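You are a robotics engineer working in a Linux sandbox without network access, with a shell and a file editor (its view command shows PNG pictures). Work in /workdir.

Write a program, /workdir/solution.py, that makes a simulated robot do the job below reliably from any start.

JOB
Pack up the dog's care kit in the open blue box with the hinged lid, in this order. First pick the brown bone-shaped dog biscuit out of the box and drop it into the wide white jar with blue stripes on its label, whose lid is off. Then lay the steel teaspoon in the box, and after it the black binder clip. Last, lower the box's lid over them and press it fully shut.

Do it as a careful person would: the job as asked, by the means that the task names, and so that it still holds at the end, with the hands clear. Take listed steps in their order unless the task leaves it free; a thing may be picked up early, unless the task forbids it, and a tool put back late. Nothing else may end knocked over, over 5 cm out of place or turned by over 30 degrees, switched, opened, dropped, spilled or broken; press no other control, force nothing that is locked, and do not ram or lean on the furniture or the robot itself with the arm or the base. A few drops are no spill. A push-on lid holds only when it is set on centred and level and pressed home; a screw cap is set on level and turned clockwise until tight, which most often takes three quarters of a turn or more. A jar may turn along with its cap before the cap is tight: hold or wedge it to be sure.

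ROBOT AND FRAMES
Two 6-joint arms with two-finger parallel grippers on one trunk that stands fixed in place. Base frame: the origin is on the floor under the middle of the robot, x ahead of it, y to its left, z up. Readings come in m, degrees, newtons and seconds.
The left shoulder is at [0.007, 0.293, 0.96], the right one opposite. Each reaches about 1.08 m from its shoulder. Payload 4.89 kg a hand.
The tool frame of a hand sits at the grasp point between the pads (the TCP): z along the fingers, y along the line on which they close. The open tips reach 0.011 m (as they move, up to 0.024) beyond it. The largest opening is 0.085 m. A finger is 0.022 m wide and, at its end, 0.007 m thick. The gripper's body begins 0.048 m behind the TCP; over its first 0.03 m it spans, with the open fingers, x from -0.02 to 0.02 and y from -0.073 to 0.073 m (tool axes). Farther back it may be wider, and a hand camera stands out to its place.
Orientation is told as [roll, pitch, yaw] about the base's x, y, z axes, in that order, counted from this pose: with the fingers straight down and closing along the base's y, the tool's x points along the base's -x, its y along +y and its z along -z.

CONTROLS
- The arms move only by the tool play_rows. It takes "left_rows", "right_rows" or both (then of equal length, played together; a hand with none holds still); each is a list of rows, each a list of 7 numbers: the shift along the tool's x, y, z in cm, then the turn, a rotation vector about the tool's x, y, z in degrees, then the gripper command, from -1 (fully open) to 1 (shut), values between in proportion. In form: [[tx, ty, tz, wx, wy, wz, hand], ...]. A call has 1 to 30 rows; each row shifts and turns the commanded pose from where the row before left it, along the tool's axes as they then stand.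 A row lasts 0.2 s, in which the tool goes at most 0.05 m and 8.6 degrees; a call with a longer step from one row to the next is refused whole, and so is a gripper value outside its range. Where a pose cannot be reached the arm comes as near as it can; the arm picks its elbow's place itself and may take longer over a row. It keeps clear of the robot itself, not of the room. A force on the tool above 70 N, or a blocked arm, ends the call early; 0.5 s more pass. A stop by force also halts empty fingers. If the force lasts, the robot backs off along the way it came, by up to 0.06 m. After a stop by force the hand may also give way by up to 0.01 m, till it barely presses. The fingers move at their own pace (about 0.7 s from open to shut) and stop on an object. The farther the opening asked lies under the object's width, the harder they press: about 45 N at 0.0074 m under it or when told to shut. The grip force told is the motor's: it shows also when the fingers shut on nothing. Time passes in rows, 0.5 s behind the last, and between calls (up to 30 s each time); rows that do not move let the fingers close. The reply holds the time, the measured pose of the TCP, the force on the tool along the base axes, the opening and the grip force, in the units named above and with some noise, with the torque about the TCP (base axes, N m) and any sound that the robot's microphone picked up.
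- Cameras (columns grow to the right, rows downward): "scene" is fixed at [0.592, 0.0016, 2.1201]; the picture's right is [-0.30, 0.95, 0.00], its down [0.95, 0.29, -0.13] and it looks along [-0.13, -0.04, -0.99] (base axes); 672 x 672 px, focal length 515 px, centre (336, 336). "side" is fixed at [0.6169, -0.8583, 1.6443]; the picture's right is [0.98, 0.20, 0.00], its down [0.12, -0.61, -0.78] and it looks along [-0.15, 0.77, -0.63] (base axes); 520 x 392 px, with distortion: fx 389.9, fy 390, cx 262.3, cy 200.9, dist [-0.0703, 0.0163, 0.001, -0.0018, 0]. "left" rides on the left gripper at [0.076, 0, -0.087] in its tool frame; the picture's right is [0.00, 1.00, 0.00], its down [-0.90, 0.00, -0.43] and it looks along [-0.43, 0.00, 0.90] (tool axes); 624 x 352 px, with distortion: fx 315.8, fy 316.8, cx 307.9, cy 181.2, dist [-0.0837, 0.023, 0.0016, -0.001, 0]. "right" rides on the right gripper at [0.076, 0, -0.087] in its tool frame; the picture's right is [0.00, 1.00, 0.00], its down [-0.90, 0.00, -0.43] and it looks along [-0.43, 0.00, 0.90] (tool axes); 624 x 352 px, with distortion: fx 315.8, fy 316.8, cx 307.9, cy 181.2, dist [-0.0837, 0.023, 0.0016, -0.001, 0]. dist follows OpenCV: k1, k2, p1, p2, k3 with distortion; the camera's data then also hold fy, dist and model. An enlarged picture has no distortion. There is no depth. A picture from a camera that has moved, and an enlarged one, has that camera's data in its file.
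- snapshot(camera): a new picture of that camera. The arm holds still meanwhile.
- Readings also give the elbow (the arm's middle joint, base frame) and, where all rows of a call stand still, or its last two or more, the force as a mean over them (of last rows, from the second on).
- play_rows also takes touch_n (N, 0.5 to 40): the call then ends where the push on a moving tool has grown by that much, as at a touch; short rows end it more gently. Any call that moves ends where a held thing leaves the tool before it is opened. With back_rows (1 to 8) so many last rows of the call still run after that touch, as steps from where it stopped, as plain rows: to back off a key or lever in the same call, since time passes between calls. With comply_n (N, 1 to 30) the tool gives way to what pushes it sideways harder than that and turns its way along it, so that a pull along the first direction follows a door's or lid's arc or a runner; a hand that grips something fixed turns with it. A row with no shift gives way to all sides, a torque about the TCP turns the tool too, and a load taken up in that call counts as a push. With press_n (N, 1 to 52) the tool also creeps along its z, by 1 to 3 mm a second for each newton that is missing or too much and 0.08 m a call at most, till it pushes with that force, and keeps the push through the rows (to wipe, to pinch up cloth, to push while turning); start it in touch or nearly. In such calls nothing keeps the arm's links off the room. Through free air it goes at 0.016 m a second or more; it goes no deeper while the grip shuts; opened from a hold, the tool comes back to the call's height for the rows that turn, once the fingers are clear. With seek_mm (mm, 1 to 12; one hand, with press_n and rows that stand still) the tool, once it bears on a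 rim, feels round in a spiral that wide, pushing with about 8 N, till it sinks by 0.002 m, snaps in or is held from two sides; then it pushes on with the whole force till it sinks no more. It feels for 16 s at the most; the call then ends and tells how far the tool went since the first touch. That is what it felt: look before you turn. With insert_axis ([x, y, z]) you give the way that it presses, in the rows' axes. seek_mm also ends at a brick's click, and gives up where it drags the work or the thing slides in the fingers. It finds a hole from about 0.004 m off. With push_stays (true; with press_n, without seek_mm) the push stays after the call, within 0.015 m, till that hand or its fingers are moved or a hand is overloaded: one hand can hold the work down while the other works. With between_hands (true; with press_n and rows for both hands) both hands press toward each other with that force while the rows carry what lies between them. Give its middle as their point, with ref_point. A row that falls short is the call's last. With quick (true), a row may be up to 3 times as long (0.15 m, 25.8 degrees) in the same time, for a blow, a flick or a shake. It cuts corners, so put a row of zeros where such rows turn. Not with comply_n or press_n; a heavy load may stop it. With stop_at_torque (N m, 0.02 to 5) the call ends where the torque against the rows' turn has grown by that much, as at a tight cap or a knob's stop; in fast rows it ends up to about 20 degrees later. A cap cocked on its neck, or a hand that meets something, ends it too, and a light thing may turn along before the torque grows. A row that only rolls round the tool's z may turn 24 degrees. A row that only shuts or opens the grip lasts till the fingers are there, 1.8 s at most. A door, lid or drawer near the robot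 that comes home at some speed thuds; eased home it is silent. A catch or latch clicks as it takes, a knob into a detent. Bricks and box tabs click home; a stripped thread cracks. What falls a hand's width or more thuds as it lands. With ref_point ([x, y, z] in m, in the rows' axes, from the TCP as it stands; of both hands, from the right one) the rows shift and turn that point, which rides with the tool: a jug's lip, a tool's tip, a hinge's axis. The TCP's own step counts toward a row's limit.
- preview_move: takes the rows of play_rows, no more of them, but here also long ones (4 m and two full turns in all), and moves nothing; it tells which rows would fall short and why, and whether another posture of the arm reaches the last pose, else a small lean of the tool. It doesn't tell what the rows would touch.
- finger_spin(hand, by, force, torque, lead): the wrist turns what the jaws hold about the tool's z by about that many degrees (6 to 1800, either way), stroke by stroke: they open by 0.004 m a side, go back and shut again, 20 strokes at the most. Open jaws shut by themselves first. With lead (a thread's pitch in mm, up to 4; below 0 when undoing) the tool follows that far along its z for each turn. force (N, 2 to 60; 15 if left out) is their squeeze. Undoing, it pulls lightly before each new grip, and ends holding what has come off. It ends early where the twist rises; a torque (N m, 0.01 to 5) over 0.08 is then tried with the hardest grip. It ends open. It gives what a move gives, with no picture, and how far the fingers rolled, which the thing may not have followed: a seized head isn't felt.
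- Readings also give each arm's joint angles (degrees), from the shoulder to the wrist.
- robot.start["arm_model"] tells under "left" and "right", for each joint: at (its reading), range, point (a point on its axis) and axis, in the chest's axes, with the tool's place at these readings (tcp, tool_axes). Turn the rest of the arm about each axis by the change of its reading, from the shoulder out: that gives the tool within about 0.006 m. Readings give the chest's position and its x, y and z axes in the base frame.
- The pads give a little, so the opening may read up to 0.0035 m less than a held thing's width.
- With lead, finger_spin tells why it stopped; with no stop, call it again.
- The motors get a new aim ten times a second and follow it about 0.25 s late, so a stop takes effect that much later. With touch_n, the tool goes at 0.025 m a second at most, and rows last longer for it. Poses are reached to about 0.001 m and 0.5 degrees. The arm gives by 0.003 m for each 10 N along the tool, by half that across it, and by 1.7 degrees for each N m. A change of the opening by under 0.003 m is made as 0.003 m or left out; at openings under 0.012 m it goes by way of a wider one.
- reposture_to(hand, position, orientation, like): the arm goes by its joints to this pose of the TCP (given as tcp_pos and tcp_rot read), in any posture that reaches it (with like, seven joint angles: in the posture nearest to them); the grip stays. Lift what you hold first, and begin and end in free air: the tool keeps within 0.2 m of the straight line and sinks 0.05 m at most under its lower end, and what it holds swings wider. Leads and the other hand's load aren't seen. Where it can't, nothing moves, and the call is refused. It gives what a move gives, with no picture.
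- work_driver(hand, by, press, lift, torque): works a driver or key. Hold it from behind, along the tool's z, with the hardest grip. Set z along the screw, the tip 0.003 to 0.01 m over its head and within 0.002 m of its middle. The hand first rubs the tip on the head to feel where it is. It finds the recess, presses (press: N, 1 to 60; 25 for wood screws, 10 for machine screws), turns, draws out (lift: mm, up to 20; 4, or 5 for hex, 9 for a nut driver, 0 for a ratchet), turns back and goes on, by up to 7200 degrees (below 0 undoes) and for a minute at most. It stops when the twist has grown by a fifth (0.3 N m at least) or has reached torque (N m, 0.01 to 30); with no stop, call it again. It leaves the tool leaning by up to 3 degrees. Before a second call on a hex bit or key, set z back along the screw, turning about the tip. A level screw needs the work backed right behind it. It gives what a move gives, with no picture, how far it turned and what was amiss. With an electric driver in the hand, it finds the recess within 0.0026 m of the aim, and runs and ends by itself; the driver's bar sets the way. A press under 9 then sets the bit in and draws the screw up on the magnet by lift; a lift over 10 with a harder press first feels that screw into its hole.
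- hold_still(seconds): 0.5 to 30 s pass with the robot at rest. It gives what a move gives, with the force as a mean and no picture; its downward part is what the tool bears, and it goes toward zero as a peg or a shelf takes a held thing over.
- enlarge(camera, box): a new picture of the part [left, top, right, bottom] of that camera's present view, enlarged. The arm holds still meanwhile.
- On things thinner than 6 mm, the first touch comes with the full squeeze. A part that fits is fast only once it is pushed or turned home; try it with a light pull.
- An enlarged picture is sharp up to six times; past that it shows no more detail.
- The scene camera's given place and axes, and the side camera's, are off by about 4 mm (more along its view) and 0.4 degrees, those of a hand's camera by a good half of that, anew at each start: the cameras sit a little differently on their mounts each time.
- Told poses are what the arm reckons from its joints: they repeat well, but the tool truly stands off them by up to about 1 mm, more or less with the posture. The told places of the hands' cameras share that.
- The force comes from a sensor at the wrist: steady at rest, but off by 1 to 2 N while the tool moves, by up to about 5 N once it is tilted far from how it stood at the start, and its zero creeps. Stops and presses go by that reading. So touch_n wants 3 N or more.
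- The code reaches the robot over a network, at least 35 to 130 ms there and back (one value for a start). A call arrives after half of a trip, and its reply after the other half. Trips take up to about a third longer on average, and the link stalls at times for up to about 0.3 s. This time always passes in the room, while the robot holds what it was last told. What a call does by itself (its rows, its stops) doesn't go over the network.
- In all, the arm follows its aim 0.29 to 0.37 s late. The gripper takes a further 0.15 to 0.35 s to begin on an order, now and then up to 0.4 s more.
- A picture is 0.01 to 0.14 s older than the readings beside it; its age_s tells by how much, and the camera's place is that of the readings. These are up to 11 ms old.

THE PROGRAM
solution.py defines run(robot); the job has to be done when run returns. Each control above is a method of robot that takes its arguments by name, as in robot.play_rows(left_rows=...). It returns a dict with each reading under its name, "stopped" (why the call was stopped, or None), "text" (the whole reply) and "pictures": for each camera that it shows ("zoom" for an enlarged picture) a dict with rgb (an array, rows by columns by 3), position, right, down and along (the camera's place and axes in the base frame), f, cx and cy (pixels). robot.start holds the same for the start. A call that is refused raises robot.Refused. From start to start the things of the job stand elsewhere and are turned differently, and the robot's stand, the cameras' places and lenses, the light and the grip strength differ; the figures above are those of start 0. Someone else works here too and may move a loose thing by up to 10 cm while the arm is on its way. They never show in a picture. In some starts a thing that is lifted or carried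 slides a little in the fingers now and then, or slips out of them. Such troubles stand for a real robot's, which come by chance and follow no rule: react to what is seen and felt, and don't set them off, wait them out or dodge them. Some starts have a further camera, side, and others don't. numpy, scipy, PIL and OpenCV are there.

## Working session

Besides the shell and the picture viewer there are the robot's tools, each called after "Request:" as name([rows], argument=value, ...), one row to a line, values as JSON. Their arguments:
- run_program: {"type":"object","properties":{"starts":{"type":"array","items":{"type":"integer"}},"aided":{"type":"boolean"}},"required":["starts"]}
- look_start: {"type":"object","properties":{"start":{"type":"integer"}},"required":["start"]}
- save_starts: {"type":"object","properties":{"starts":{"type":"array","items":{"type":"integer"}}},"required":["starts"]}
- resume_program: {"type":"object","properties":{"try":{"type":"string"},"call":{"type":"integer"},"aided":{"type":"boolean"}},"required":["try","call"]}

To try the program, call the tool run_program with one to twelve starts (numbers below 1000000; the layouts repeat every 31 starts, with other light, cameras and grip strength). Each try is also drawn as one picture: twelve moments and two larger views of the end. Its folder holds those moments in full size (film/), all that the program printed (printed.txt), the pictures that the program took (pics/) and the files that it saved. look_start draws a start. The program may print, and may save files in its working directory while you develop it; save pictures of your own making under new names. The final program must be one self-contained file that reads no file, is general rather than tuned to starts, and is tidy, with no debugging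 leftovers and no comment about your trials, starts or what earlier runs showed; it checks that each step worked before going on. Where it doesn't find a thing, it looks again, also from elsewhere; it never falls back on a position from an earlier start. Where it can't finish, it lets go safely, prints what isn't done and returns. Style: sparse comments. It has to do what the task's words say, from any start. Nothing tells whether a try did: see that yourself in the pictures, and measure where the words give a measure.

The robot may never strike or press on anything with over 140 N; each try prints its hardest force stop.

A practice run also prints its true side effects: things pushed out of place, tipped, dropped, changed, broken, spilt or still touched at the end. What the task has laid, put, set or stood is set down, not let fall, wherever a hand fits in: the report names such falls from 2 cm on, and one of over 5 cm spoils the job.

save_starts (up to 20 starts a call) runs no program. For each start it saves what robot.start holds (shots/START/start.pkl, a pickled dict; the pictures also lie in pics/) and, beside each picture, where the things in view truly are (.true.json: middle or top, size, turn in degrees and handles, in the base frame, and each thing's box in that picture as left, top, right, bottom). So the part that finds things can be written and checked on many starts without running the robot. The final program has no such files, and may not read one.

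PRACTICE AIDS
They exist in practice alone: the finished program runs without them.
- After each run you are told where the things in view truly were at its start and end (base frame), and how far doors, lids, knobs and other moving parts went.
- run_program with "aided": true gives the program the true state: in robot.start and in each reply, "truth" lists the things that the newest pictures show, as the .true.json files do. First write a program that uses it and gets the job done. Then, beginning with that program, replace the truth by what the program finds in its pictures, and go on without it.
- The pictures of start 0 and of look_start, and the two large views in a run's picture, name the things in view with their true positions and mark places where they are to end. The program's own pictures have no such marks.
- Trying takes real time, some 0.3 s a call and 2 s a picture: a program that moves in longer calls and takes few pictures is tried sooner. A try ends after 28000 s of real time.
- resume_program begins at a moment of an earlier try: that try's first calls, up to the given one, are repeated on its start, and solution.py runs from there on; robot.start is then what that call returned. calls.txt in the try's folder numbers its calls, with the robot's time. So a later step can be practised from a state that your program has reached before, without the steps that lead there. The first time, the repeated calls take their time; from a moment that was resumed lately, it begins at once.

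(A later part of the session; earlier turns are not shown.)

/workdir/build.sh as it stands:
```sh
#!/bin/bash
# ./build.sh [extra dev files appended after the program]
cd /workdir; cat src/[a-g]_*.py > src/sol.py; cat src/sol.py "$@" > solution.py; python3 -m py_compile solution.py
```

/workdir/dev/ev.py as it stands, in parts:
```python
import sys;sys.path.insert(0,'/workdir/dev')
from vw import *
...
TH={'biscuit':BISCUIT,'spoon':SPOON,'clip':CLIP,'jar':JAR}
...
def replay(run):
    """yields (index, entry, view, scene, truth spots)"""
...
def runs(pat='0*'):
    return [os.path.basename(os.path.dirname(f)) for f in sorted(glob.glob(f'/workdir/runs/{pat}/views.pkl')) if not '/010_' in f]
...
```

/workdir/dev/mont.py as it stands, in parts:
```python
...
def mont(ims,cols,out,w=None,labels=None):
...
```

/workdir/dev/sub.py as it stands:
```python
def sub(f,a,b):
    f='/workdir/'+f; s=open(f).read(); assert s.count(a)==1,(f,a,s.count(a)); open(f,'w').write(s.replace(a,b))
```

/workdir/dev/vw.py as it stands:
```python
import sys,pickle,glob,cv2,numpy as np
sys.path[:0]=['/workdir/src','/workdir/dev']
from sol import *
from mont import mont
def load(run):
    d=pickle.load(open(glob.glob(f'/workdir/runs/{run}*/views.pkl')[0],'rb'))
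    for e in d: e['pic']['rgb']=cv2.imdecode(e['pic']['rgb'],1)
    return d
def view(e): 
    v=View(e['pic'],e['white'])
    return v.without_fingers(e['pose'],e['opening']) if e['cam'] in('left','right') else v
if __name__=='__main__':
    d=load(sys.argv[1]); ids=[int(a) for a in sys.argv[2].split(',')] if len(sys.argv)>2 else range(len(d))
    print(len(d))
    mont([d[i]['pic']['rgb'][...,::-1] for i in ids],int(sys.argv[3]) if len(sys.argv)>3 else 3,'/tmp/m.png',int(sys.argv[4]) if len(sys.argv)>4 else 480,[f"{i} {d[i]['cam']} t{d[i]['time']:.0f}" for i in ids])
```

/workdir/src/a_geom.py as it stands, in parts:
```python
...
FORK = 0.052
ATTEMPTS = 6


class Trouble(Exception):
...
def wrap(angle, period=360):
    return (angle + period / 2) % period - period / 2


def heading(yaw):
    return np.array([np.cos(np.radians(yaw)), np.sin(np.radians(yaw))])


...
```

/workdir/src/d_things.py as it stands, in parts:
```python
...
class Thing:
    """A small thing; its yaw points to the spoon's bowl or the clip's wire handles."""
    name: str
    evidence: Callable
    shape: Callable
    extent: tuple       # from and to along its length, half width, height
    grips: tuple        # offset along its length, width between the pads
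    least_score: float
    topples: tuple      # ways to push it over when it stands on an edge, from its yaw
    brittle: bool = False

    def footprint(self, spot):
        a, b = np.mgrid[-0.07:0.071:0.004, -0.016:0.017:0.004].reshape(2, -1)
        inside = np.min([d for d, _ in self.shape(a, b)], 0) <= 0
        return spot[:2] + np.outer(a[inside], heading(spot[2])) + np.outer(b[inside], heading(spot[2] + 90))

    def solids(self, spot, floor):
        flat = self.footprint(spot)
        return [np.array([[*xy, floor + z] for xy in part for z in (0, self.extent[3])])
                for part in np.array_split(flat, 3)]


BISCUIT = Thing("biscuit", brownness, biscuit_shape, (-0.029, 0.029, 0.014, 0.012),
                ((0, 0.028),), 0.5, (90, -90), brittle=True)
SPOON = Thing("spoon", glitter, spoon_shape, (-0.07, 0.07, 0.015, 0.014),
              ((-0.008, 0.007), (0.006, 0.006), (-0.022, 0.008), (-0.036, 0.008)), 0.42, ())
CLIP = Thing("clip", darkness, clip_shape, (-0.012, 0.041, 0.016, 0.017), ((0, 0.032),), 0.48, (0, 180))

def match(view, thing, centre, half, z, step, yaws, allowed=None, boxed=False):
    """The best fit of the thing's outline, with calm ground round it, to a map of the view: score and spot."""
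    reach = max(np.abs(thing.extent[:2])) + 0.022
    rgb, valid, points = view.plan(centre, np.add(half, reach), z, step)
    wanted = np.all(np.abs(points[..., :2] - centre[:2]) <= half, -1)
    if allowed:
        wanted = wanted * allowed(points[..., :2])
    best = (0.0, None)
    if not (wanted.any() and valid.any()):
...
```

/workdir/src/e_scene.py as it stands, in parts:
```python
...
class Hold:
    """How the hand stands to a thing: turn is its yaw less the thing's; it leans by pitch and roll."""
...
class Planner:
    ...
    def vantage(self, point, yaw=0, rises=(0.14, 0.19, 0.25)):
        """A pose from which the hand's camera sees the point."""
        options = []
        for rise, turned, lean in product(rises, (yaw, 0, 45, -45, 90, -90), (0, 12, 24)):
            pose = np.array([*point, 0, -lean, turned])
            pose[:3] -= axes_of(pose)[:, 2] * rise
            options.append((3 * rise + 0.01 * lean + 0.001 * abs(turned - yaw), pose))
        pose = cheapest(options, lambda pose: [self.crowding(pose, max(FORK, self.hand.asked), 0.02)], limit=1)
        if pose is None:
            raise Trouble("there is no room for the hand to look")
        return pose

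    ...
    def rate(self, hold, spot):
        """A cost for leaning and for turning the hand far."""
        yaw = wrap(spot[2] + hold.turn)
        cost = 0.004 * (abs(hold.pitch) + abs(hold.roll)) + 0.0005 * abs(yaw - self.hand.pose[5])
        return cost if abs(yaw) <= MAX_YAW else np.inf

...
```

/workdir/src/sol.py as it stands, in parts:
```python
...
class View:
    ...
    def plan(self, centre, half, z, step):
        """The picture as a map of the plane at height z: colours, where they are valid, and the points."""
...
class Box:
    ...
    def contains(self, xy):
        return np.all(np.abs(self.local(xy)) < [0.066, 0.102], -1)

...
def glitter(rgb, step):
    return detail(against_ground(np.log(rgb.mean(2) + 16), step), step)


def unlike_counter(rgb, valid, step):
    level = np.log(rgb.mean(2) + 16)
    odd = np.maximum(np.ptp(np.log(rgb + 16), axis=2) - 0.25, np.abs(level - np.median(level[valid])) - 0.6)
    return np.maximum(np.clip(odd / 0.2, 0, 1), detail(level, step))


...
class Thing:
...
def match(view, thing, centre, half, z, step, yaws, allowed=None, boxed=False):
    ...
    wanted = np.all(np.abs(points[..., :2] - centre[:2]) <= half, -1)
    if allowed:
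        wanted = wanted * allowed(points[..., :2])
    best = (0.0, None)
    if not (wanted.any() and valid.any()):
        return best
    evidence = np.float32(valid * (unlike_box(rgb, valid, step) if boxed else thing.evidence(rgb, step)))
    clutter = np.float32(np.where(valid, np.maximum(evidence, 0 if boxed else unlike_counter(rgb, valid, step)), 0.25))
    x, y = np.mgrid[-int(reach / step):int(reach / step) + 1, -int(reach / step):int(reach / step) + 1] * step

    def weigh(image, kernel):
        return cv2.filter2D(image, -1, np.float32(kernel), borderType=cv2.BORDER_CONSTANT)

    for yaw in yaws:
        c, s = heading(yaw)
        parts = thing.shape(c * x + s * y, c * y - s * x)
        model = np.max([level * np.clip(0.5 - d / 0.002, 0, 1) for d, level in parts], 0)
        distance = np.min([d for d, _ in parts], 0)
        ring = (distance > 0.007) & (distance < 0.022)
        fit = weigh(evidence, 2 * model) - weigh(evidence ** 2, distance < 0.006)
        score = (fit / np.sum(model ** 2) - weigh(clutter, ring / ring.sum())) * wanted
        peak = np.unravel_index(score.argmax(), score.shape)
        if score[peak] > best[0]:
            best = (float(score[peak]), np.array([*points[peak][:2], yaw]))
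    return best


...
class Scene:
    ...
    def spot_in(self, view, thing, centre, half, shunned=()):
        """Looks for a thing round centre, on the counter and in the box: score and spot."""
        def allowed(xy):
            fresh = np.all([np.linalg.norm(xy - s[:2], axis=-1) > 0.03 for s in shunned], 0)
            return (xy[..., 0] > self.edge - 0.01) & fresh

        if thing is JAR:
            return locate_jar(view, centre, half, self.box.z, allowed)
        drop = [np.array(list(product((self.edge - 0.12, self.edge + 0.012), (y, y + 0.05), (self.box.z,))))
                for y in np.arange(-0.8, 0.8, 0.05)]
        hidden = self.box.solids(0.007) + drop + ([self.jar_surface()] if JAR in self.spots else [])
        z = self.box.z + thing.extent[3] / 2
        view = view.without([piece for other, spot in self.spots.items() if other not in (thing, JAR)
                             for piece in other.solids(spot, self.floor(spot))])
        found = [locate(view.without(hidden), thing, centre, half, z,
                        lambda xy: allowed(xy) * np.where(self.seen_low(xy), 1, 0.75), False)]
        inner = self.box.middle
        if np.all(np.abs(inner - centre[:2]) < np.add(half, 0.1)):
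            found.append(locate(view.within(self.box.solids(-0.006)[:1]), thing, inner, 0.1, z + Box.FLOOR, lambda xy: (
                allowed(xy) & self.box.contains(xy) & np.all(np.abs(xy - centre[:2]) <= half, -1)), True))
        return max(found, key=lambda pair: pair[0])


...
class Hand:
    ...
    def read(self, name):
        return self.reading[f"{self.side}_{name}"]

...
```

```bash
cd /workdir; cat > /tmp/e5.py <<'E'
import sys;sys.path.insert(0,'/workdir/dev')
from ev import *
import sol
ims=[]
for i,e,v,sc,T in replay('019_start45'):
    if i in (12,13):
        s=T['spoon'][0];print(sc.edge,s)
        rgb,valid,p=v.plan(s,(0.1,0.07),0.922,0.001)
        g=glitter(rgb,0.001);u=unlike_counter(rgb,valid,0.001)
        im=np.uint8(np.clip(rgb,0,255))[...,::-1].copy()
        k=np.abs(p[:,0,0]-sc.edge).argmin(); im[k,::3]=(0,0,255)
        ims+=[im]+[np.uint8(np.dstack([x*valid*255]*3)) for x in (g,u)]
mont(ims,6,'/tmp/m.png',300,['']*6)
E
python3 /tmp/e5.py
```

```text
0.47500000000000003 [  0.53    0.252 169.   ]
0.47500000000000003 [  0.53    0.252 169.   ]
```

View /tmp/m.png

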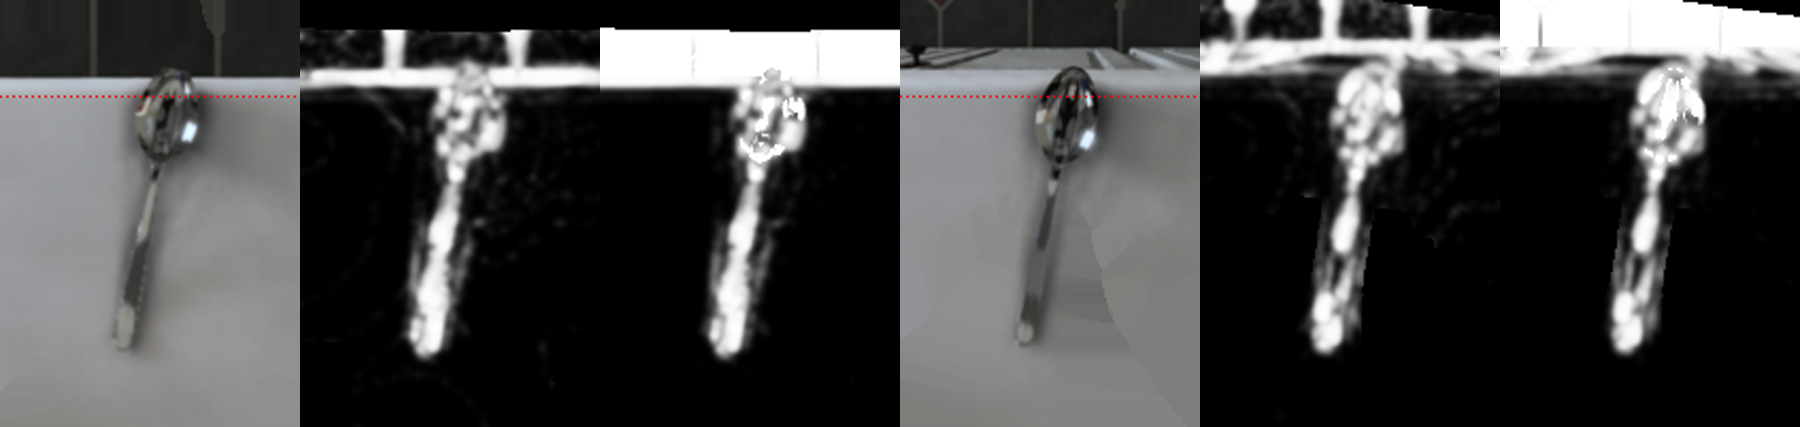

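```bash
cd /workdir; python3 - <<'E'
import sys; sys.path.insert(0,'dev')
from sub import sub
sub('src/e_scene.py','self.edge + 0.012), (y','self.edge + TUNE[0]), (y')
sub('src/d_things.py','''        fit = weigh(evidence, 2 * model) - weigh(evidence ** 2, distance < 0.006)
''','''        fit = weigh(evidence, 2 * model) - weigh(evidence ** 2, distance < 0.006) + weigh(hidden, model ** 2)
''')
sub('src/d_things.py','''    x, y = np.mgrid[-int(reach''','''    hidden = np.float32(TUNE[1] * ~valid)
    x, y = np.mgrid[-int(reach''')
sub('src/a_geom.py','ATTEMPTS = 6\n','ATTEMPTS = 6\nTUNE = [0.002, 0.35]\n')
E
./build.sh dev/debug.py
cat > dev/e6.py <<'E'
import sys;sys.path.insert(0,'/workdir/dev')
from ev import *
import sol
V=eval(sys.argv[1])
def one(run):
    out=[];cnt={}
    for i,e,v,sc,T in replay(run):
        out.append(('edge',round(sc.edge-sc.box.x,3))) if i==3 else None
        if e['held'] or e['time']>260: continue
        far=e['cam']=='scene' or e['pose'][2]>1.2
        for n in('spoon','clip'):
            if n not in T: continue
            s,t=T[n]
            if t['centre'][2]>0.93 or sc.box.contains(s): continue
            if far:
                if e['cam']=='right' or (n=='clip' and 'spoon' not in e['spots']) or (n=='spoon' and e['time']<30): continue
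                c,h=np.array([sc.edge+0.2,0]),(0.21,0.7)
            else:
                if e['pose'][2]<0.97 or n not in e['spots']: continue
                c,h=e['spots'][n],0.12
            k='scene' if e['cam']=='scene' else 'far' if far else 'close'
            cnt[n,k]=cnt.get((n,k),0)+1
            if cnt[n,k]>(1 if far else 3): continue
            for tune in V:
                sol.TUNE[:]=tune
                a,p=sc.spot_in(v,TH[n],s,0.025) if np.all(np.abs(s-np.r_[c[:2],0])[:2]<h) else (None,None)
                b,q=sc.spot_in(v,TH[n],c,h,[np.r_[s[:2]+k*heading(s[2]),0] for k in np.arange(-.12,.121,.02)])
                err=None if p is None else (np.linalg.norm((p-s)[:2]),abs(wrap(p[2]-s[2])))
                out.append((run,i,n,k,a,err,b,q,tune))
    return out
if __name__=='__main__':
    rs=runs('014*')+runs('017*')+runs('019*')+runs('008_start4*')
    R=sum(Pool(2).map(one,rs,1),[]);print(sorted(x[1] for x in R if x[0]=='edge'));R=[x for x in R if x[0]!='edge'];pickle.dump(R,open('/tmp/e6.pkl','wb'))
    for n in('spoon','clip'):
        for k in('scene','far','close'):
          for tune in V:
            r=[x for x in R if x[2]==n and x[3]==k and x[8]==tune]
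            print(n,k,tune,'true',' '.join('%.2f'%x[4] for x in sorted([x for x in r if x[4] is not None],key=lambda x:x[4])[:6]),'| false',' '.join('%.2f'%x[6] for x in sorted(r,key=lambda x:-x[6])[:6]),'| flips',sum(x[5][1]>90 for x in r if x[5]),'off',sum(x[5][0]>0.01 for x in r if x[5]),'of',len(r))
E
time python3 dev/e6.py "[(0.012,0),(0.002,0),(0.002,0.35)]"
```

```text
Still running in the background as job /tmp/bash_jobs.1000/8c073c014c17 (pid 4570).
```

```bash
cat /tmp/bash_jobs.1000/8c073c014c17/stdout | sed 's/np.float64(\([-0-9.]*\))/\1/g'; cat /tmp/bash_jobs.1000/8c073c014c17/stderr | tail -4
```

```text
[-0.155, -0.154, -0.153, -0.153, -0.151, -0.149, -0.149, -0.148, -0.148, -0.147, -0.147, -0.147, -0.147, -0.147, -0.146, -0.146, -0.145, -0.145, -0.145, -0.145, -0.145, -0.145, -0.145, -0.144, -0.144, -0.144, -0.144, -0.144, -0.144, -0.144, -0.142]
spoon scene (0.012, 0) true 0.36 0.43 0.44 0.54 0.55 0.58 | false 0.46 0.41 0.41 0.41 0.40 0.40 | flips 1 off 3 of 29
spoon scene (0.002, 0) true 0.51 0.53 0.60 0.62 0.65 0.66 | false 0.49 0.41 0.41 0.41 0.41 0.40 | flips 0 off 4 of 29
spoon scene (0.002, 0.35) true 0.51 0.59 0.67 0.67 0.68 0.69 | false 0.49 0.46 0.45 0.44 0.43 0.43 | flips 0 off 4 of 29
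spoon far (0.012, 0) true 0.33 0.47 0.48 0.50 0.54 0.55 | false 0.45 0.44 0.44 0.41 0.41 0.41 | flips 1 off 2 of 29
spoon far (0.002, 0) true 0.34 0.53 0.58 0.59 0.60 0.63 | false 0.45 0.44 0.44 0.41 0.41 0.41 | flips 1 off 2 of 29
spoon far (0.002, 0.35) true 0.42 0.53 0.63 0.63 0.64 0.64 | false 0.45 0.44 0.44 0.41 0.41 0.41 | flips 1 off 1 of 29
spoon close (0.012, 0) true 0.30 0.38 0.43 0.46 0.49 0.49 | false 0.41 0.40 0.40 0.40 0.40 0.39 | flips 2 off 6 of 68
spoon close (0.002, 0) true 0.30 0.43 0.51 0.53 0.54 0.56 | false 0.41 0.40 0.40 0.40 0.40 0.39 | flips 1 off 6 of 68
spoon close (0.002, 0.35) true 0.42 0.55 0.55 0.60 0.60 0.61 | false 0.43 0.42 0.42 0.41 0.41 0.41 | flips 1 off 4 of 68
clip scene (0.012, 0) true 0.61 0.68 0.68 0.71 0.74 0.77 | false 0.49 0.46 0.46 0.44 0.43 0.42 | flips 2 off 6 of 27
clip scene (0.002, 0) true 0.68 0.71 0.72 0.74 0.78 0.78 | false 0.49 0.46 0.46 0.46 0.44 0.43 | flips 1 off 5 of 27
clip scene (0.002, 0.35) true 0.68 0.71 0.72 0.74 0.78 0.78 | false 0.51 0.49 0.46 0.46 0.44 0.43 | flips 1 off 5 of 27
clip far (0.012, 0) true 0.15 0.41 0.41 0.43 0.60 0.70 | false 0.39 0.38 0.37 0.37 0.37 0.37 | flips 3 off 2 of 27
clip far (0.002, 0) true 0.15 0.41 0.41 0.60 0.66 0.70 | false 0.39 0.38 0.37 0.37 0.37 0.37 | flips 3 off 2 of 27
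clip far (0.002, 0.35) true 0.37 0.45 0.47 0.60 0.69 0.70 | false 0.39 0.38 0.37 0.37 0.37 0.37 | flips 2 off 1 of 27
clip close (0.012, 0) true 0.17 0.57 0.59 0.69 0.69 0.70 | false 0.31 0.29 0.27 0.27 0.26 0.25 | flips 2 off 0 of 56
clip close (0.002, 0) true 0.23 0.66 0.66 0.69 0.69 0.71 | false 0.31 0.29 0.27 0.27 0.26 0.25 | flips 1 off 0 of 56
clip close (0.002, 0.35) true 0.37 0.66 0.66 0.69 0.69 0.71 | false 0.31 0.28 0.28 0.28 0.28 0.28 | flips 1 off 0 of 56

real	18m4.896s
user	35m13.448s
sys	0m13.710s
```

```bash
cd /workdir; python3 - <<'E'
import pickle,numpy as np
R=[x for x in pickle.load(open('/tmp/e6.pkl','rb')) if x[8]==(0.002,0.35) and x[3]=='close']
for x in R:
    if x[4] is not None and (x[4]<0.6 or x[5][0]>0.01 or x[5][1]>8): print(x[:3],round(x[4],2),np.round(x[5],3))
print([(x[0],x[1],round(x[6],2),np.round(x[7],2).tolist()) for x in R if x[6]>0.415])
import sys; sys.path.insert(0,'dev')
from sub import sub
sub('src/e_scene.py','self.edge + TUNE[0]), (y','self.edge + 0.002), (y')
sub('src/d_things.py','TUNE[1] * ~valid','0.35 * ~valid')
sub('src/a_geom.py','TUNE = [0.002, 0.35]\n','')
sub('src/d_things.py','0.008)), 0.42, ())','0.008)), 0.46, ())')
E
./build.sh dev/debug.py;  grep -vE 'vantage|move > F' runs/019_start58/log.txt | awk '($1>=70 && $1<=100)' | cut -c1-200;  grep -vE 'vantage|move > F' runs/019_start59/log.txt | awk '($1>=66 && $1<=100)' | cut -c1-200
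```

```text
('014_start37', 22, 'clip') 0.78 [4.e-03 9.e+00]
('017_start46', 12, 'spoon') 0.42 [3.20e-02 1.74e+02]
('017_start53', 13, 'spoon') 0.6 [0.001 1.   ]
('019_start45', 13, 'spoon') 0.55 [0.005 0.5  ]
('019_start57', 17, 'spoon') 0.65 [0.01 2.5 ]
('019_start57', 18, 'spoon') 0.65 [0.01 2.5 ]
('019_start57', 19, 'spoon') 0.64 [0.01 2.5 ]
('019_start59', 13, 'spoon') 0.55 [0.004 2.5  ]
('019_start59', 25, 'clip') 0.71 [5.e-03 9.e+00]
('019_start61', 21, 'clip') 0.37 [6.00e-03 1.18e+02]
[('014_start37', 13, 0.42, [0.6, 0.16, 117.0]), ('017_start37', 16, 0.42, [0.6, 0.16, 117.0]), ('017_start46', 11, 0.43, [0.65, 0.29, -114.0])]
74 move > True L [.6527 .2145 .9389 0 -0 57] op .0244 0 Fz .7000
75 LOOK 13 left
75 spot_in v13 spoon [.6560 .2210 57] .0120 > (.6886,[.6540 .2180 57])
77 grip 0 > None L [.6527 .2145 .9409 0 -0 57] op .0069 35 Fz -.1000
80 pick spoon L > L Box(0.5731 0.0049 0.9147 -0.4 103.7) [11s]
80 berth > [.5551 .0050 90] pen 0.01
80 low_road > [.6278 .1602 .9656 0 -0 65] pen 0.01
82 move RAISED the spoon slipped out of the fingers
82 lay_in_box RAISED the spoon slipped out of the fingers
82 route > ([.6276 .1603 1.0703 0 0 65],[.6309 .1677 1.0703 0 0 0],[.6309 .1677 1.0547 0 0 0]) pen 1.21
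86 grip .0520 > None L [.6316 .1675 1.0547 0 0 0] op .0525 .1000 Fz 0
86 LOOK 14 left S(0.633 0.173 0.922 64.0 5)
86 spot_in v14 spoon [.6309 .1677 65] .1200 > (.6034,[.6349 .1747 62]) [2s]
86 hold > Hold(off -0.008 t0 op 0.024 p0 r0) pen 0.00
90 grip .0240 > None L [.6317 .1675 1.0547 0 0 0] op .0238 .2000 Fz .1000
90 route > ([.6317 .1675 1.0739 0 0 0],[.6311 .1676 1.0739 0 0 62],[.6311 .1676 .9839 0 0 62]) pen 0.30
93 LOOK 15 left
93 spot_in v15 spoon [.6349 .1747 62] .1200 > (.6176,[.6379 .1817 63])
67 LOOK 12 left
67 spot_in v12 spoon [.5200 .2110 -138] .1200 > (.7292,[.5210 .2030 -136])
67 hold > Hold(off -0.008 t180 op 0.024 p0 r0) pen 0.00
67 route > ([.4200 -.3500 1.2700 0 -15 0]) pen 0.00
70 grip .0240 > None L [.5196 .2110 1.0548 0 -0 0] op .0244 0 Fz -.4000
70 route > ([.5268 .2085 .9839 0 0 44]) pen 0.00
72 LOOK 13 left S(0.569 0.193 0.922 -146.0 18)
72 spot_in v13 spoon [.5210 .2030 -136] .1200 > (.4325,[.5740 .1910 -152])
72 hold > Hold(off -0.008 t180 op 0.024 p0 r0) pen 0.00
72 route > ([.5810 .1948 .9839 0 0 28]) pen 0.00
75 LOOK 14 left
75 spot_in v14 spoon [.5740 .1910 -152] .1200 > (.6728,[.5710 .1930 -147])
83 move > True L [.5772 .1974 .9391 0 -0 33] op .0244 .1000 Fz 1.1000
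84 LOOK 15 left
84 spot_in v15 spoon [.5710 .1930 -147] .0120 > (.6270,[.5710 .1930 -147])
86 grip 0 > None L [.5773 .1974 .9410 -0 -0 33] op .0072 21 Fz .2000
89 pick spoon L > L Box(0.5749 -0.0918 0.9149 0.4 104.9) [12s]
89 berth > [.5569 -.0919 270] pen 0.01
89 low_road > [.5707 .1101 .9657 0 -0 51] pen 0.01
91 route > ([.5711 .1104 1.0110 -0 0 51],[.5569 -.0839 1.0110 0 0 90],[.5569 -.0839 1.0034 0 0 90]) pen 0.01
93 move RAISED the spoon slipped out of the fingers
93 lay_in_box RAISED the spoon slipped out of the fingers
93 route > ([.5628 .0405 1.0549 0 0 0]) pen 0.00
97 grip .0520 > None L [.5627 .0413 1.0551 -0 -0 -0] op .0524 .1000 Fz -.4000
97 LOOK 16 left S(0.642 0.107 0.923 -90.0 176)
97 spot_in v16 spoon [.5628 .0405 -116] .1200 > (.4547,[.6448 .1095 -94]) [2s]
97 hold > Hold(off -0.008 t0 op 0.024 p0 r0) pen 0.00
100 grip .0240 > None L [.5627 .0413 1.0551 -0 -0 -0] op .0244 .1000 Fz -.9000
100 route > ([.6454 .1175 .9841 0 0 -94]) pen 0.00
```

```bash
cd /workdir; python3 - <<'E'
import sys; sys.path.insert(0,'dev')
from sub import sub
sub('src/e_scene.py','''        options = []
        rolls = (0,) if thing.brittle else (0, 7, -7, 14, -14)
        for (rank, (offset, width)), turn, slack, pitch, roll in product(
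                enumerate(thing.grips), (0, 180), (0.017, 0.011), (0, 8, -8, 16, -16), rolls):
            hold = Hold(thing, offset, turn, width, width + slack, pitch, roll)
            options.append((0.04 * rank + 0.1 * (slack < 0.017) + 0.01 * abs(roll) + self.rate(hold, spot), hold))
''','''        options = []
        for (rank, (offset, width)), turn, slack, pitch, roll in product(
                enumerate(thing.grips), (0, 180), (0.017, 0.011), (0, 8, -8, 16, -16), (0, 7, -7, 14, -14)):
            hold = Hold(thing, offset, turn, width, width + slack, pitch, roll)
            if abs(roll) <= thing.most_roll:
                options.append((0.04 * rank + 0.1 * (slack < 0.017) + 0.01 * abs(roll) + self.rate(hold, spot), hold))
''')
s=open('src/d_things.py').read()
a=s.index('BISCUIT = Thing'); b=s.index('def match(')
s=s[:a]+'''BISCUIT = Thing("biscuit", brownness, biscuit_shape, 0.5, extent=(-0.029, 0.029, 0.014, 0.012),
                grips=((0, 0.028),), most_roll=0, topples=(90, -90), brittle=True)
SPOON = Thing("spoon", glitter, spoon_shape, 0.46, extent=(-0.07, 0.07, 0.015, 0.014),
              grips=((-0.008, 0.007), (0.006, 0.006), (-0.022, 0.008), (-0.036, 0.008)), most_roll=14, topples=())
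CLIP = Thing("clip", darkness, clip_shape, 0.48, extent=(-0.012, 0.041, 0.016, 0.017),
             grips=((0, 0.032),), most_roll=7, topples=(0, 180))


'''+s[b:]
open('src/d_things.py','w').write(s)
sub('src/d_things.py','''    extent: tuple       # from and to along its length, half width, height
    grips: tuple        # offset along its length, width between the pads
    least_score: float
''','''    least_score: float
    extent: tuple       # from and to along its length, half width, height
    grips: tuple        # offset along its length, width between the pads
    most_roll: float    # with more, the higher finger would ride over it
''')
E
./build.sh dev/debug.py
```

```text
(no output)
```

Request:
run_program(starts=[57,45,55,58,42,37,62,71], aided=true)

```text
start 57: the program ran to its end; ended at 643 s after 331 calls; force stops 0; side effects: biscuit broken; picture: runs/020_start57/film.png
truly, at the start (base frame, m): dog biscuit middle [0.57, -0.09, 0.925], turned 0.0 degrees; chew jar middle [0.506, -0.42, 0.966], turned -61.0 degrees; teaspoon middle [0.468, -0.065, 0.922], turned -85.0 degrees; lunch box top [0.57, -0.09, 0.919], turned -90.0 degrees; bag clip middle [0.491, 0.446, 0.923], turned -177.0 degrees; lunch box lid middle [0.682, -0.09, 1.025], turned to 105.0 degrees (shut 0.0, open 105.0); lunch box middle [0.57, -0.09, 0.936], turned -90.0 degrees; flea tabs box middle [0.861, -0.194, 0.986], turned -7.0 degrees; powder tub middle [0.8, -0.46, 0.973], turned -30.0 degrees
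truly, at the end (base frame, m): dog biscuit middle [118.65, 6.15, -59.994], turned 5.0 degrees; chew jar middle [0.506, -0.42, 0.966], turned -61.0 degrees; teaspoon middle [0.468, -0.065, 0.922], turned -85.0 degrees; lunch box top [0.57, -0.09, 0.919], turned -90.0 degrees; bag clip middle [0.491, 0.446, 0.923], turned -177.0 degrees; lunch box lid middle [0.682, -0.09, 1.025], turned to 105.0 degrees (shut 0.0, open 105.0); treat pouch middle [0.585, 0.58, 1.005], turned -40.0 degrees; lid middle [0.7, 0.51, 1.014], turned 60.0 degrees; supplement bottle middle [0.725, 0.39, 0.965], turned -10.0 degrees; pill vial middle [0.7, 0.51, 0.966], turned 60.0 degrees
truly, parts that move: lunch box lid turns from 0 (shut) to 105 (open) degrees: 105 at the start, 105 to 105 on the way, 105 at the end; pill drawer slides from 0 (shut) to 410 (open) mm: 0 at the start, 0 to 0 on the way, 0 at the end
Trouble: the biscuit was not seen lying still and free.
Trouble: the biscuit was not seen lying still and free.
Trouble: the biscuit was not seen lying still and free.
Trouble: the biscuit was not seen lying still and free.
Trouble: the biscuit was not seen lying still and free.
Trouble: the biscuit was not seen lying still and free.
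Not done: drop the biscuit into the jar, lay the spoon in the box, lay the clip in the box, shut the lid.

start 45: the program ran to its end; ended at 303 s after 181 calls; force stops 0; side effects: none; picture: runs/020_start45/film.png
truly, at the start (base frame, m): dog biscuit middle [0.62, -0.04, 0.925], turned 0.0 degrees; chew jar middle [0.594, -0.468, 0.966], turned -81.0 degrees; teaspoon middle [0.53, 0.252, 0.922], turned 169.0 degrees; lunch box top [0.62, -0.04, 0.919], turned -90.0 degrees; bag clip middle [0.552, 0.403, 0.923], turned 50.0 degrees; lunch box lid middle [0.732, -0.04, 1.025], turned to 105.0 degrees (shut 0.0, open 105.0)
truly, at the end (base frame, m): dog biscuit middle [0.593, -0.471, 0.925], turned 2.0 degrees; chew jar middle [0.594, -0.468, 0.966], turned -81.0 degrees; teaspoon middle [0.6, -0.05, 0.926], turned 89.0 degrees; lunch box top [0.62, -0.04, 0.919], turned -90.0 degrees; bag clip middle [0.637, -0.065, 0.927], turned 1.0 degrees; lunch box lid middle [0.618, -0.04, 0.982], turned to -0.0 degrees (shut 0.0, open 105.0)
truly, parts that move: lunch box lid turns from 0 (shut) to 105 (open) degrees: 105 at the start, -0 to 105 on the way, -0 at the end; pill drawer slides from 0 (shut) to 410 (open) mm: 0 at the start, 0 to 0 on the way, 0 at the end; turntable tray turns from 0 (shut) to 360 (open) degrees: 0 at the start, 0 to 0 on the way, 0 at the end
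Trouble: the spoon was not seen lying still and free.
Trouble: the spoon was not seen lying still and free.
Trouble: the spoon was not seen lying still and free.
Done: the biscuit is in the jar, the spoon and the clip are in the box, and its lid is shut.

start 55: the program ran to its end; ended at 247 s after 129 calls; force stops 0; side effects: none; picture: runs/020_start55/film.png
truly, at the start (base frame, m): dog biscuit middle [0.57, 0.01, 0.925], turned 0.0 degrees; chew jar middle [0.634, -0.344, 0.966], turned -68.0 degrees; teaspoon middle [0.638, 0.266, 0.922], turned 132.0 degrees; lunch box top [0.57, 0.01, 0.919], turned -90.0 degrees; bag clip middle [0.518, 0.365, 0.923], turned 98.0 degrees; lunch box lid middle [0.682, 0.01, 1.025], turned to 105.0 degrees (shut 0.0, open 105.0); lunch box middle [0.57, 0.01, 0.936], turned -90.0 degrees; supplement bottle middle [0.74, 0.35, 0.957], turned -20.0 degrees; supplement bottle middle [0.725, 0.49, 0.965], turned -10.0 degrees
truly, at the end (base frame, m): dog biscuit middle [0.633, -0.347, 0.925], turned 0.0 degrees; chew jar middle [0.634, -0.344, 0.966], turned -68.0 degrees; teaspoon middle [0.555, 0.015, 0.926], turned 89.0 degrees; lunch box top [0.57, 0.01, 0.919], turned -90.0 degrees; bag clip middle [0.588, -0.005, 0.927], turned -1.0 degrees; lunch box lid middle [0.568, 0.01, 0.982], turned to -0.0 degrees (shut 0.0, open 105.0); supplement bottle middle [0.74, 0.35, 0.957], turned -20.0 degrees
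truly, parts that move: lunch box lid turns from 0 (shut) to 105 (open) degrees: 105 at the start, -0 to 105 on the way, -0 at the end; pill drawer slides from 0 (shut) to 410 (open) mm: 0 at the start, 0 to 0 on the way, 0 at the end; turntable tray turns from 0 (shut) to 360 (open) degrees: 0 at the start, 0 to 0 on the way, 0 at the end
Done: the biscuit is in the jar, the spoon and the clip are in the box, and its lid is shut.

start 58: the program ran to its end; ended at 235 s after 126 calls; force stops 0; side effects: none; picture: runs/020_start58/film.png
truly, at the start (base frame, m): dog biscuit middle [0.57, 0.01, 0.925], turned 0.0 degrees; chew jar middle [0.578, -0.336, 0.966], turned -106.0 degrees; teaspoon middle [0.654, 0.219, 0.922], turned 57.0 degrees; lunch box top [0.57, 0.01, 0.919], turned -90.0 degrees; bag clip middle [0.452, 0.138, 0.923], turned -152.0 degrees; lunch box lid middle [0.682, 0.01, 1.025], turned to 105.0 degrees (shut 0.0, open 105.0); lunch box middle [0.57, 0.01, 0.936], turned -90.0 degrees
truly, at the end (base frame, m): dog biscuit middle [0.578, -0.34, 0.925], turned -2.0 degrees; chew jar middle [0.578, -0.336, 0.966], turned -106.0 degrees; teaspoon middle [0.559, 0.003, 0.926], turned 89.0 degrees; lunch box top [0.571, 0.01, 0.919], turned -90.0 degrees; bag clip middle [0.605, -0.015, 0.927], turned -90.0 degrees; lunch box lid middle [0.568, 0.01, 0.982], turned to -0.0 degrees (shut 0.0, open 105.0); supplement bottle middle [0.74, 0.35, 0.957], turned -20.0 degrees
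truly, parts that move: lunch box lid turns from 0 (shut) to 105 (open) degrees: 105 at the start, -0 to 105 on the way, -0 at the end; pill drawer slides from 0 (shut) to 410 (open) mm: 0 at the start, 0 to 0 on the way, 0 at the end; turntable tray turns from 0 (shut) to 360 (open) degrees: 0 at the start, 0 to 0 on the way, 0 at the end
Done: the biscuit is in the jar, the spoon and the clip are in the box, and its lid is shut.

start 42: the program ran to its end; ended at 269 s after 145 calls; force stops 0; side effects: none; picture: runs/020_start42/film.png
truly, at the start (base frame, m): dog biscuit middle [0.62, 0.01, 0.925], turned 0.0 degrees; chew jar middle [0.601, -0.219, 0.966], turned -116.0 degrees; teaspoon middle [0.507, 0.052, 0.922], turned -78.0 degrees; lunch box top [0.62, 0.01, 0.919], turned -90.0 degrees; bag clip middle [0.553, 0.286, 0.923], turned -47.0 degrees; lunch box lid middle [0.732, 0.01, 1.025], turned to 105.0 degrees (shut 0.0, open 105.0)
truly, at the end (base frame, m): dog biscuit middle [0.601, -0.222, 0.925], turned -1.0 degrees; chew jar middle [0.601, -0.219, 0.966], turned -116.0 degrees; teaspoon middle [0.605, 0.005, 0.926], turned -90.0 degrees; lunch box top [0.622, 0.01, 0.919], turned -90.0 degrees; bag clip middle [0.648, 0.03, 0.927], turned -90.0 degrees; lunch box lid middle [0.619, 0.01, 0.982], turned to -0.0 degrees (shut 0.0, open 105.0)
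truly, parts that move: lunch box lid turns from 0 (shut) to 105 (open) degrees: 105 at the start, -0 to 105 on the way, -0 at the end; pill drawer slides from 0 (shut) to 410 (open) mm: 0 at the start, 0 to 0 on the way, 0 at the end
Done: the biscuit is in the jar, the spoon and the clip are in the box, and its lid is shut.

start 37: the program ran to its end; ended at 263 s after 132 calls; force stops 0; side effects: none; picture: runs/020_start37/film.png
truly, at the start (base frame, m): dog biscuit middle [0.62, -0.04, 0.925], turned 0.0 degrees; chew jar middle [0.717, -0.256, 0.966], turned -96.0 degrees; teaspoon middle [0.525, 0.218, 0.922], turned -16.0 degrees; lunch box top [0.62, -0.04, 0.919], turned -90.0 degrees; bag clip middle [0.788, 0.167, 0.923], turned -42.0 degrees; lunch box lid middle [0.732, -0.04, 1.025], turned to 105.0 degrees (shut 0.0, open 105.0)
truly, at the end (base frame, m): dog biscuit middle [0.712, -0.256, 0.925], turned 7.0 degrees; chew jar middle [0.717, -0.256, 0.966], turned -96.0 degrees; teaspoon middle [0.6, -0.036, 0.926], turned -88.0 degrees; lunch box top [0.621, -0.04, 0.919], turned -90.0 degrees; bag clip middle [0.645, -0.02, 0.927], turned -90.0 degrees; lunch box lid middle [0.618, -0.04, 0.982], turned to -0.0 degrees (shut 0.0, open 105.0)
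truly, parts that move: lunch box lid turns from 0 (shut) to 105 (open) degrees: 105 at the start, -0 to 105 on the way, -0 at the end; pill drawer slides from 0 (shut) to 410 (open) mm: 0 at the start, 0 to 0 on the way, 0 at the end
Done: the biscuit is in the jar, the spoon and the clip are in the box, and its lid is shut.

start 62: the program ran to its end; ended at 245 s after 127 calls; force stops 0; side effects: none; picture: runs/020_start62/film.png
truly, at the start (base frame, m): dog biscuit middle [0.62, -0.04, 0.925], turned 0.0 degrees; chew jar middle [0.579, -0.431, 0.966], turned -141.0 degrees; teaspoon middle [0.525, 0.165, 0.922], turned -32.0 degrees; lunch box top [0.62, -0.04, 0.919], turned -90.0 degrees; bag clip middle [0.604, 0.44, 0.923], turned 136.0 degrees; lunch box lid middle [0.732, -0.04, 1.025], turned to 105.0 degrees (shut 0.0, open 105.0)
truly, at the end (base frame, m): dog biscuit middle [0.577, -0.43, 0.925], turned 2.0 degrees; chew jar middle [0.579, -0.431, 0.966], turned -141.0 degrees; teaspoon middle [0.605, -0.033, 0.926], turned -89.0 degrees; lunch box top [0.621, -0.04, 0.919], turned -90.0 degrees; bag clip middle [0.642, -0.02, 0.927], turned 179.0 degrees; lunch box lid middle [0.618, -0.04, 0.982], turned to -0.0 degrees (shut 0.0, open 105.0)
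truly, parts that move: lunch box lid turns from 0 (shut) to 105 (open) degrees: 105 at the start, -0 to 105 on the way, -0 at the end; pill drawer slides from 0 (shut) to 410 (open) mm: 0 at the start, 0 to 0 on the way, 0 at the end; turntable tray turns from 0 (shut) to 360 (open) degrees: 0 at the start, 0 to 0 on the way, 0 at the end; battery drawer slides from 0 (shut) to 410 (open) mm: 0 at the start, 0 to 0 on the way, 0 at the end
Done: the biscuit is in the jar, the spoon and the clip are in the box, and its lid is shut.

start 71: the program ran to its end; ended at 285 s after 142 calls; force stops 0; side effects: none; picture: runs/020_start71/film.png
truly, at the start (base frame, m): dog biscuit middle [0.57, -0.09, 0.925], turned 0.0 degrees; chew jar middle [0.622, -0.437, 0.966], turned -142.0 degrees; teaspoon middle [0.46, 0.107, 0.922], turned 47.0 degrees; lunch box top [0.57, -0.09, 0.919], turned -90.0 degrees; bag clip middle [0.535, 0.257, 0.923], turned -66.0 degrees; lunch box lid middle [0.682, -0.09, 1.025], turned to 105.0 degrees (shut 0.0, open 105.0); lunch box middle [0.57, -0.09, 0.936], turned -90.0 degrees
truly, at the end (base frame, m): dog biscuit middle [0.624, -0.437, 0.925], turned 1.0 degrees; chew jar middle [0.622, -0.437, 0.966], turned -142.0 degrees; teaspoon middle [0.552, -0.088, 0.926], turned 92.0 degrees; lunch box top [0.57, -0.09, 0.919], turned -90.0 degrees; bag clip middle [0.597, -0.108, 0.927], turned -90.0 degrees; lunch box lid middle [0.568, -0.09, 0.982], turned to -0.0 degrees (shut 0.0, open 105.0); treat pouch middle [0.585, 0.58, 1.005], turned -40.0 degrees; lid middle [0.7, 0.51, 1.014], turned 60.0 degrees; supplement bottle middle [0.725, 0.39, 0.965], turned -10.0 degrees; pill vial middle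 [0.7, 0.51, 0.966], turned 60.0 degrees
truly, parts that move: lunch box lid turns from 0 (shut) to 105 (open) degrees: 105 at the start, -0 to 105 on the way, -0 at the end; pill drawer slides from 0 (shut) to 410 (open) mm: 0 at the start, 0 to 0 on the way, 0 at the end; turntable tray turns from 0 (shut) to 360 (open) degrees: 0 at the start, 0 to 0 on the way, 0 at the end
Trouble: the fingers closed beside the spoon.
Done: the biscuit is in the jar, the spoon and the clip are in the box, and its lid is shut.
```

```bash
cd /workdir; grep -vE 'route|vantage' runs/020_start57/log.txt | cut -c1-140 | sed -n '14,56p'; echo == 45; grep -E 'spot_in.*spoon|hold >' runs/020_start45/log.txt | sed -n '10,24p' | cut -c1-110; echo == 71; grep -vE 'route|vantage' runs/020_start71/log.txt | grep -B16 -A8 -m1 RAISED | cut -c1-130; grep -E 'hold >|drag' runs/020_start42/log.txt runs/020_start37/log.txt | cut -c1-130
```

```text
4 search jar R > [.5000 -.4180 0] [3s]
9 grip .0520 > None R [.4199 -.3494 1.2694 -0 -15 0] op .0524 0 Fz .7000
12 move > False R [.5667 -.0830 1.0617 0 0 -0] op .0524 .2000 Fz .3000
12 LOOK 4 right
12 spot_in v4 biscuit [.5665 -.0837 0] .1200 > (.7716,[.5665 -.0867 -178])
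12 hold > Hold(off 0.000 t180 op 0.045 p0 r0) pen 0.00
14 grip .0450 > None R [.5670 -.0836 1.0616 0 0 -0] op .0453 0 Fz .2000
16 move > False R [.5664 -.0866 .9884 -0 0 2] op .0453 0 Fz -.1000
16 LOOK 5 right B(0.565 -0.040 0.925 5.0 0) X(0.570 -0.090 0.937 -90.0 0)
16 spot_in v5 biscuit [.5665 -.0867 -178] .1200 > (.6571,[.5605 -.0427 -171])
16 hold > Hold(off 0.000 t180 op 0.045 p-8 r0) pen 0.02
19 move > False R [.5575 -.0435 .9889 1 -8 9] op .0453 0 Fz .4000
19 LOOK 6 right B(0.564 -0.026 0.925 4.0 0)
19 spot_in v6 biscuit [.5605 -.0427 -171] .1200 > (.7311,[.5605 -.0237 -178])
19 hold > None pen -1.00
21 move > False R [.5607 -.0242 1.0606 -0 -0 0] op .0453 .1000 Fz -.6000
22 grip .0520 > None R [.5607 -.0241 1.0607 0 0 0] op .0524 0 Fz -.2000
22 LOOK 7 right
22 spot_in v7 biscuit [.5605 -.0237 -178] .1200 > (.8007,[.5605 -.0227 -176])
22 stroke > ([.5605 -.0227 .9569 0 0 4],[.5605 -.0577 .9569 0 0 4]) pen 0.00
22 drag > ([.5605 -.0227 .9569 0 0 4],[.5605 -.0577 .9569 0 0 4]) pen 0.00
26 grip 0 > None R [.5607 -.0241 1.0607 0 0 0] op 0 26 Fz 0
27 move > False R [.5611 -.0228 1.0013 -0 0 5] op 0 26 Fz .2000
28 move > False R [.5610 -.0226 .9778 0 -0 4] op 0 26 Fz -.2000
33 move > True R [.5606 -.0225 .9552 0 -0 4] op 0 27 Fz .5000
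36 press 3 R [.5606 -.0565 .9479 0 -0 5] op 0 27 Fz 4.2 heard: crash
36 move > False R [.5606 -.0565 .9479 0 -0 5] op 0 27 Fz 4.2 heard: crash
38 move > False R [.5609 -.0578 .9905 -0 -0 5] op 0 26 Fz -.3000
39 move > False R [.5604 -.0228 1.0611 -0 -0 0] op 0 26 Fz -1.1000
40 grip .0520 > None R [.5604 -.0228 1.0608 -0 0 0] op .0520 0 Fz -.6000
40 LOOK 8 right B(118.650 6.150 -59.994 5.0 0) X(0.570 -0.090 0.936 -90.0 0)
40 spot_in v8 biscuit [.5605 -.0227 -176] .1200 > (.6447,[.5585 -.0317 -174])
40 hold > None pen -1.00
43 move > False R [.5581 -.0314 1.0606 0 -0 0] op .0520 0 Fz -.1000
43 LOOK 9 right
43 spot_in v9 biscuit [.5585 -.0317 -174] .1200 > (.6511,[.5585 -.0317 -174])
43 stroke > ([.5585 -.0317 .9569 0 0 6],[.5585 -.0517 .9569 0 0 6]) pen 0.00
43 drag > ([.5585 -.0317 .9569 0 0 6],[.5585 -.0517 .9569 0 0 6]) pen 0.00
46 grip 0 > None R [.5581 -.0315 1.0605 -0 0 0] op 0 29 Fz -.2000
47 move > False R [.5585 -.0316 1.0025 0 -0 6] op 0 28 Fz .9000
48 move > False R [.5590 -.0313 .9763 0 0 6] op 0 28 Fz .2000
54 move > False R [.5592 -.0311 .9474 0 0 6] op 0 28 Fz .5000
56 move > False R [.5586 -.0315 .9927 0 0 6] op 0 28 Fz -.4000
== 45
72 spot_in v13 spoon [.5240 .2520 -8] .1200 > (.4946,[.5350 .2510 168])
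72 hold > Hold(off -0.008 t180 op 0.024 p0 r0) pen 0.00
74 spot_in v14 spoon [.5350 .2510 168] .1200 > (.5204,[.5230 .2520 -8])
74 hold > Hold(off -0.008 t0 op 0.024 p0 r0) pen 0.00
77 spot_in v15 spoon [.5230 .2520 -8] .1200 > (.5004,[.5360 .2510 168])
77 hold > Hold(off -0.008 t180 op 0.024 p0 r0) pen 0.00
79 spot_in v16 spoon [.5360 .2510 168] .1200 > (.5185,[.5230 .2520 -8])
79 hold > Hold(off -0.008 t0 op 0.024 p0 r0) pen 0.00
81 spot_in v17 spoon [.5230 .2520 -8] .1200 > (.5093,[.5360 .2510 168])
85 spot_in v18 spoon [.5360 .2510 168] .1200 > (.5992,[.5350 .2510 168])
85 hold > Hold(off -0.008 t180 op 0.024 p0 r0) pen 0.00
89 spot_in v19 spoon [.5350 .2510 168] .1200 > (.5361,[.5250 .2520 -8])
89 hold > Hold(off -0.008 t0 op 0.024 p0 r0) pen 0.00
91 spot_in v20 spoon [.5250 .2520 -8] .1200 > (.4970,[.5360 .2500 168])
91 hold > Hold(off -0.008 t180 op 0.024 p0 r0) pen 0.00
== 71
75 move > False L [.4629 .1073 1.0551 0 -0 0] op .0524 0 Fz -.1000
75 LOOK 11 left
75 spot_in v11 spoon [.4630 .1080 46] .1200 > (.6505,[.4620 .1080 46]) [2s]
75 hold > Hold(off -0.008 t0 op 0.024 p0 r0) pen 0.00
79 grip .0240 > None L [.4627 .1078 1.0553 0 -0 0] op .0244 0 Fz -.2000
81 move > False L [.4568 .1020 .9839 -0 0 46] op .0244 .1000 Fz -.6000
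81 LOOK 12 left
81 spot_in v12 spoon [.4620 .1080 46] .1200 > (.6226,[.4620 .1100 46]) [3s]
85 move > False L [.4570 .1038 .9788 -0 0 47] op .0244 .1000 Fz -1
86 move > False L [.4557 .1047 .9594 -0 0 47] op .0244 .2000 Fz -.3000
91 move > True L [.4561 .1049 .9387 -0 0 47] op .0244 .1000 Fz .3000
92 move > False L [.4559 .1047 .9407 -0 0 47] op .0244 0 Fz -.9000
92 LOOK 13 left S(0.544 0.097 0.922 50.0 18)
92 spot_in v13 spoon [.4620 .1100 46] .0120 > (.2648,[.4610 .0980 -46])
94 grip 0 > None L [.4559 .1047 .9406 -0 0 47] op 0 20 Fz -.4000
97 grip .0240 > None L [.4559 .1047 .9406 -0 0 47] op .0240 0 Fz -.9000
97 pick RAISED the fingers closed beside the spoon
100 move > False L [.4610 .1098 1.0552 0 -0 0] op .0240 0 Fz -1.1000
102 grip .0520 > None L [.4611 .1098 1.0551 0 -0 0] op .0520 .1000 Fz -.9000
102 LOOK 14 left
102 spot_in v14 spoon [.4620 .1100 46] .1200 > (.7090,[.5440 .0980 46]) [2s]
102 hold > Hold(off -0.008 t0 op 0.024 p0 r0) pen 0.00
106 grip .0240 > None L [.4611 .1098 1.0551 0 -0 0] op .0240 0 Fz -.9000
108 move > False L [.5391 .0919 .9840 -0 0 46] op .0240 .1000 Fz -.2000
108 LOOK 15 left
runs/020_start42/log.txt:12 hold > Hold(off 0.000 t180 op 0.045 p0 r0) pen 0.00
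runs/020_start42/log.txt:17 hold > Hold(off 0.000 t180 op 0.045 p0 r0) pen 0.00
runs/020_start42/log.txt:20 hold > None pen -1.00
runs/020_start42/log.txt:23 drag > ([.6471 -.0471 .9508 0 0 -8],[.6296 -.0168 .9508 0 0 -8]) pen 0.00
runs/020_start42/log.txt:40 hold > Hold(off 0.000 t180 op 0.045 p0 r0) pen 0.00
runs/020_start42/log.txt:100 hold > Hold(off -0.008 t0 op 0.024 p-8 r0) pen 0.03
runs/020_start42/log.txt:157 hold > Hold(off 0.000 t0 op 0.049 p0 r0) pen 0.00
runs/020_start37/log.txt:14 hold > Hold(off 0.000 t180 op 0.045 p0 r0) pen 0.00
runs/020_start37/log.txt:72 hold > Hold(off -0.008 t0 op 0.024 p0 r0) pen 0.00
runs/020_start37/log.txt:78 hold > Hold(off -0.008 t0 op 0.024 p0 r0) pen 0.00
runs/020_start37/log.txt:81 hold > Hold(off -0.008 t0 op 0.024 p0 r0) pen 0.00
runs/020_start37/log.txt:140 hold > Hold(off 0.000 t0 op 0.049 p16 r0) pen 0.00
runs/020_start37/log.txt:146 hold > Hold(off 0.000 t0 op 0.049 p0 r0) pen 0.00
```

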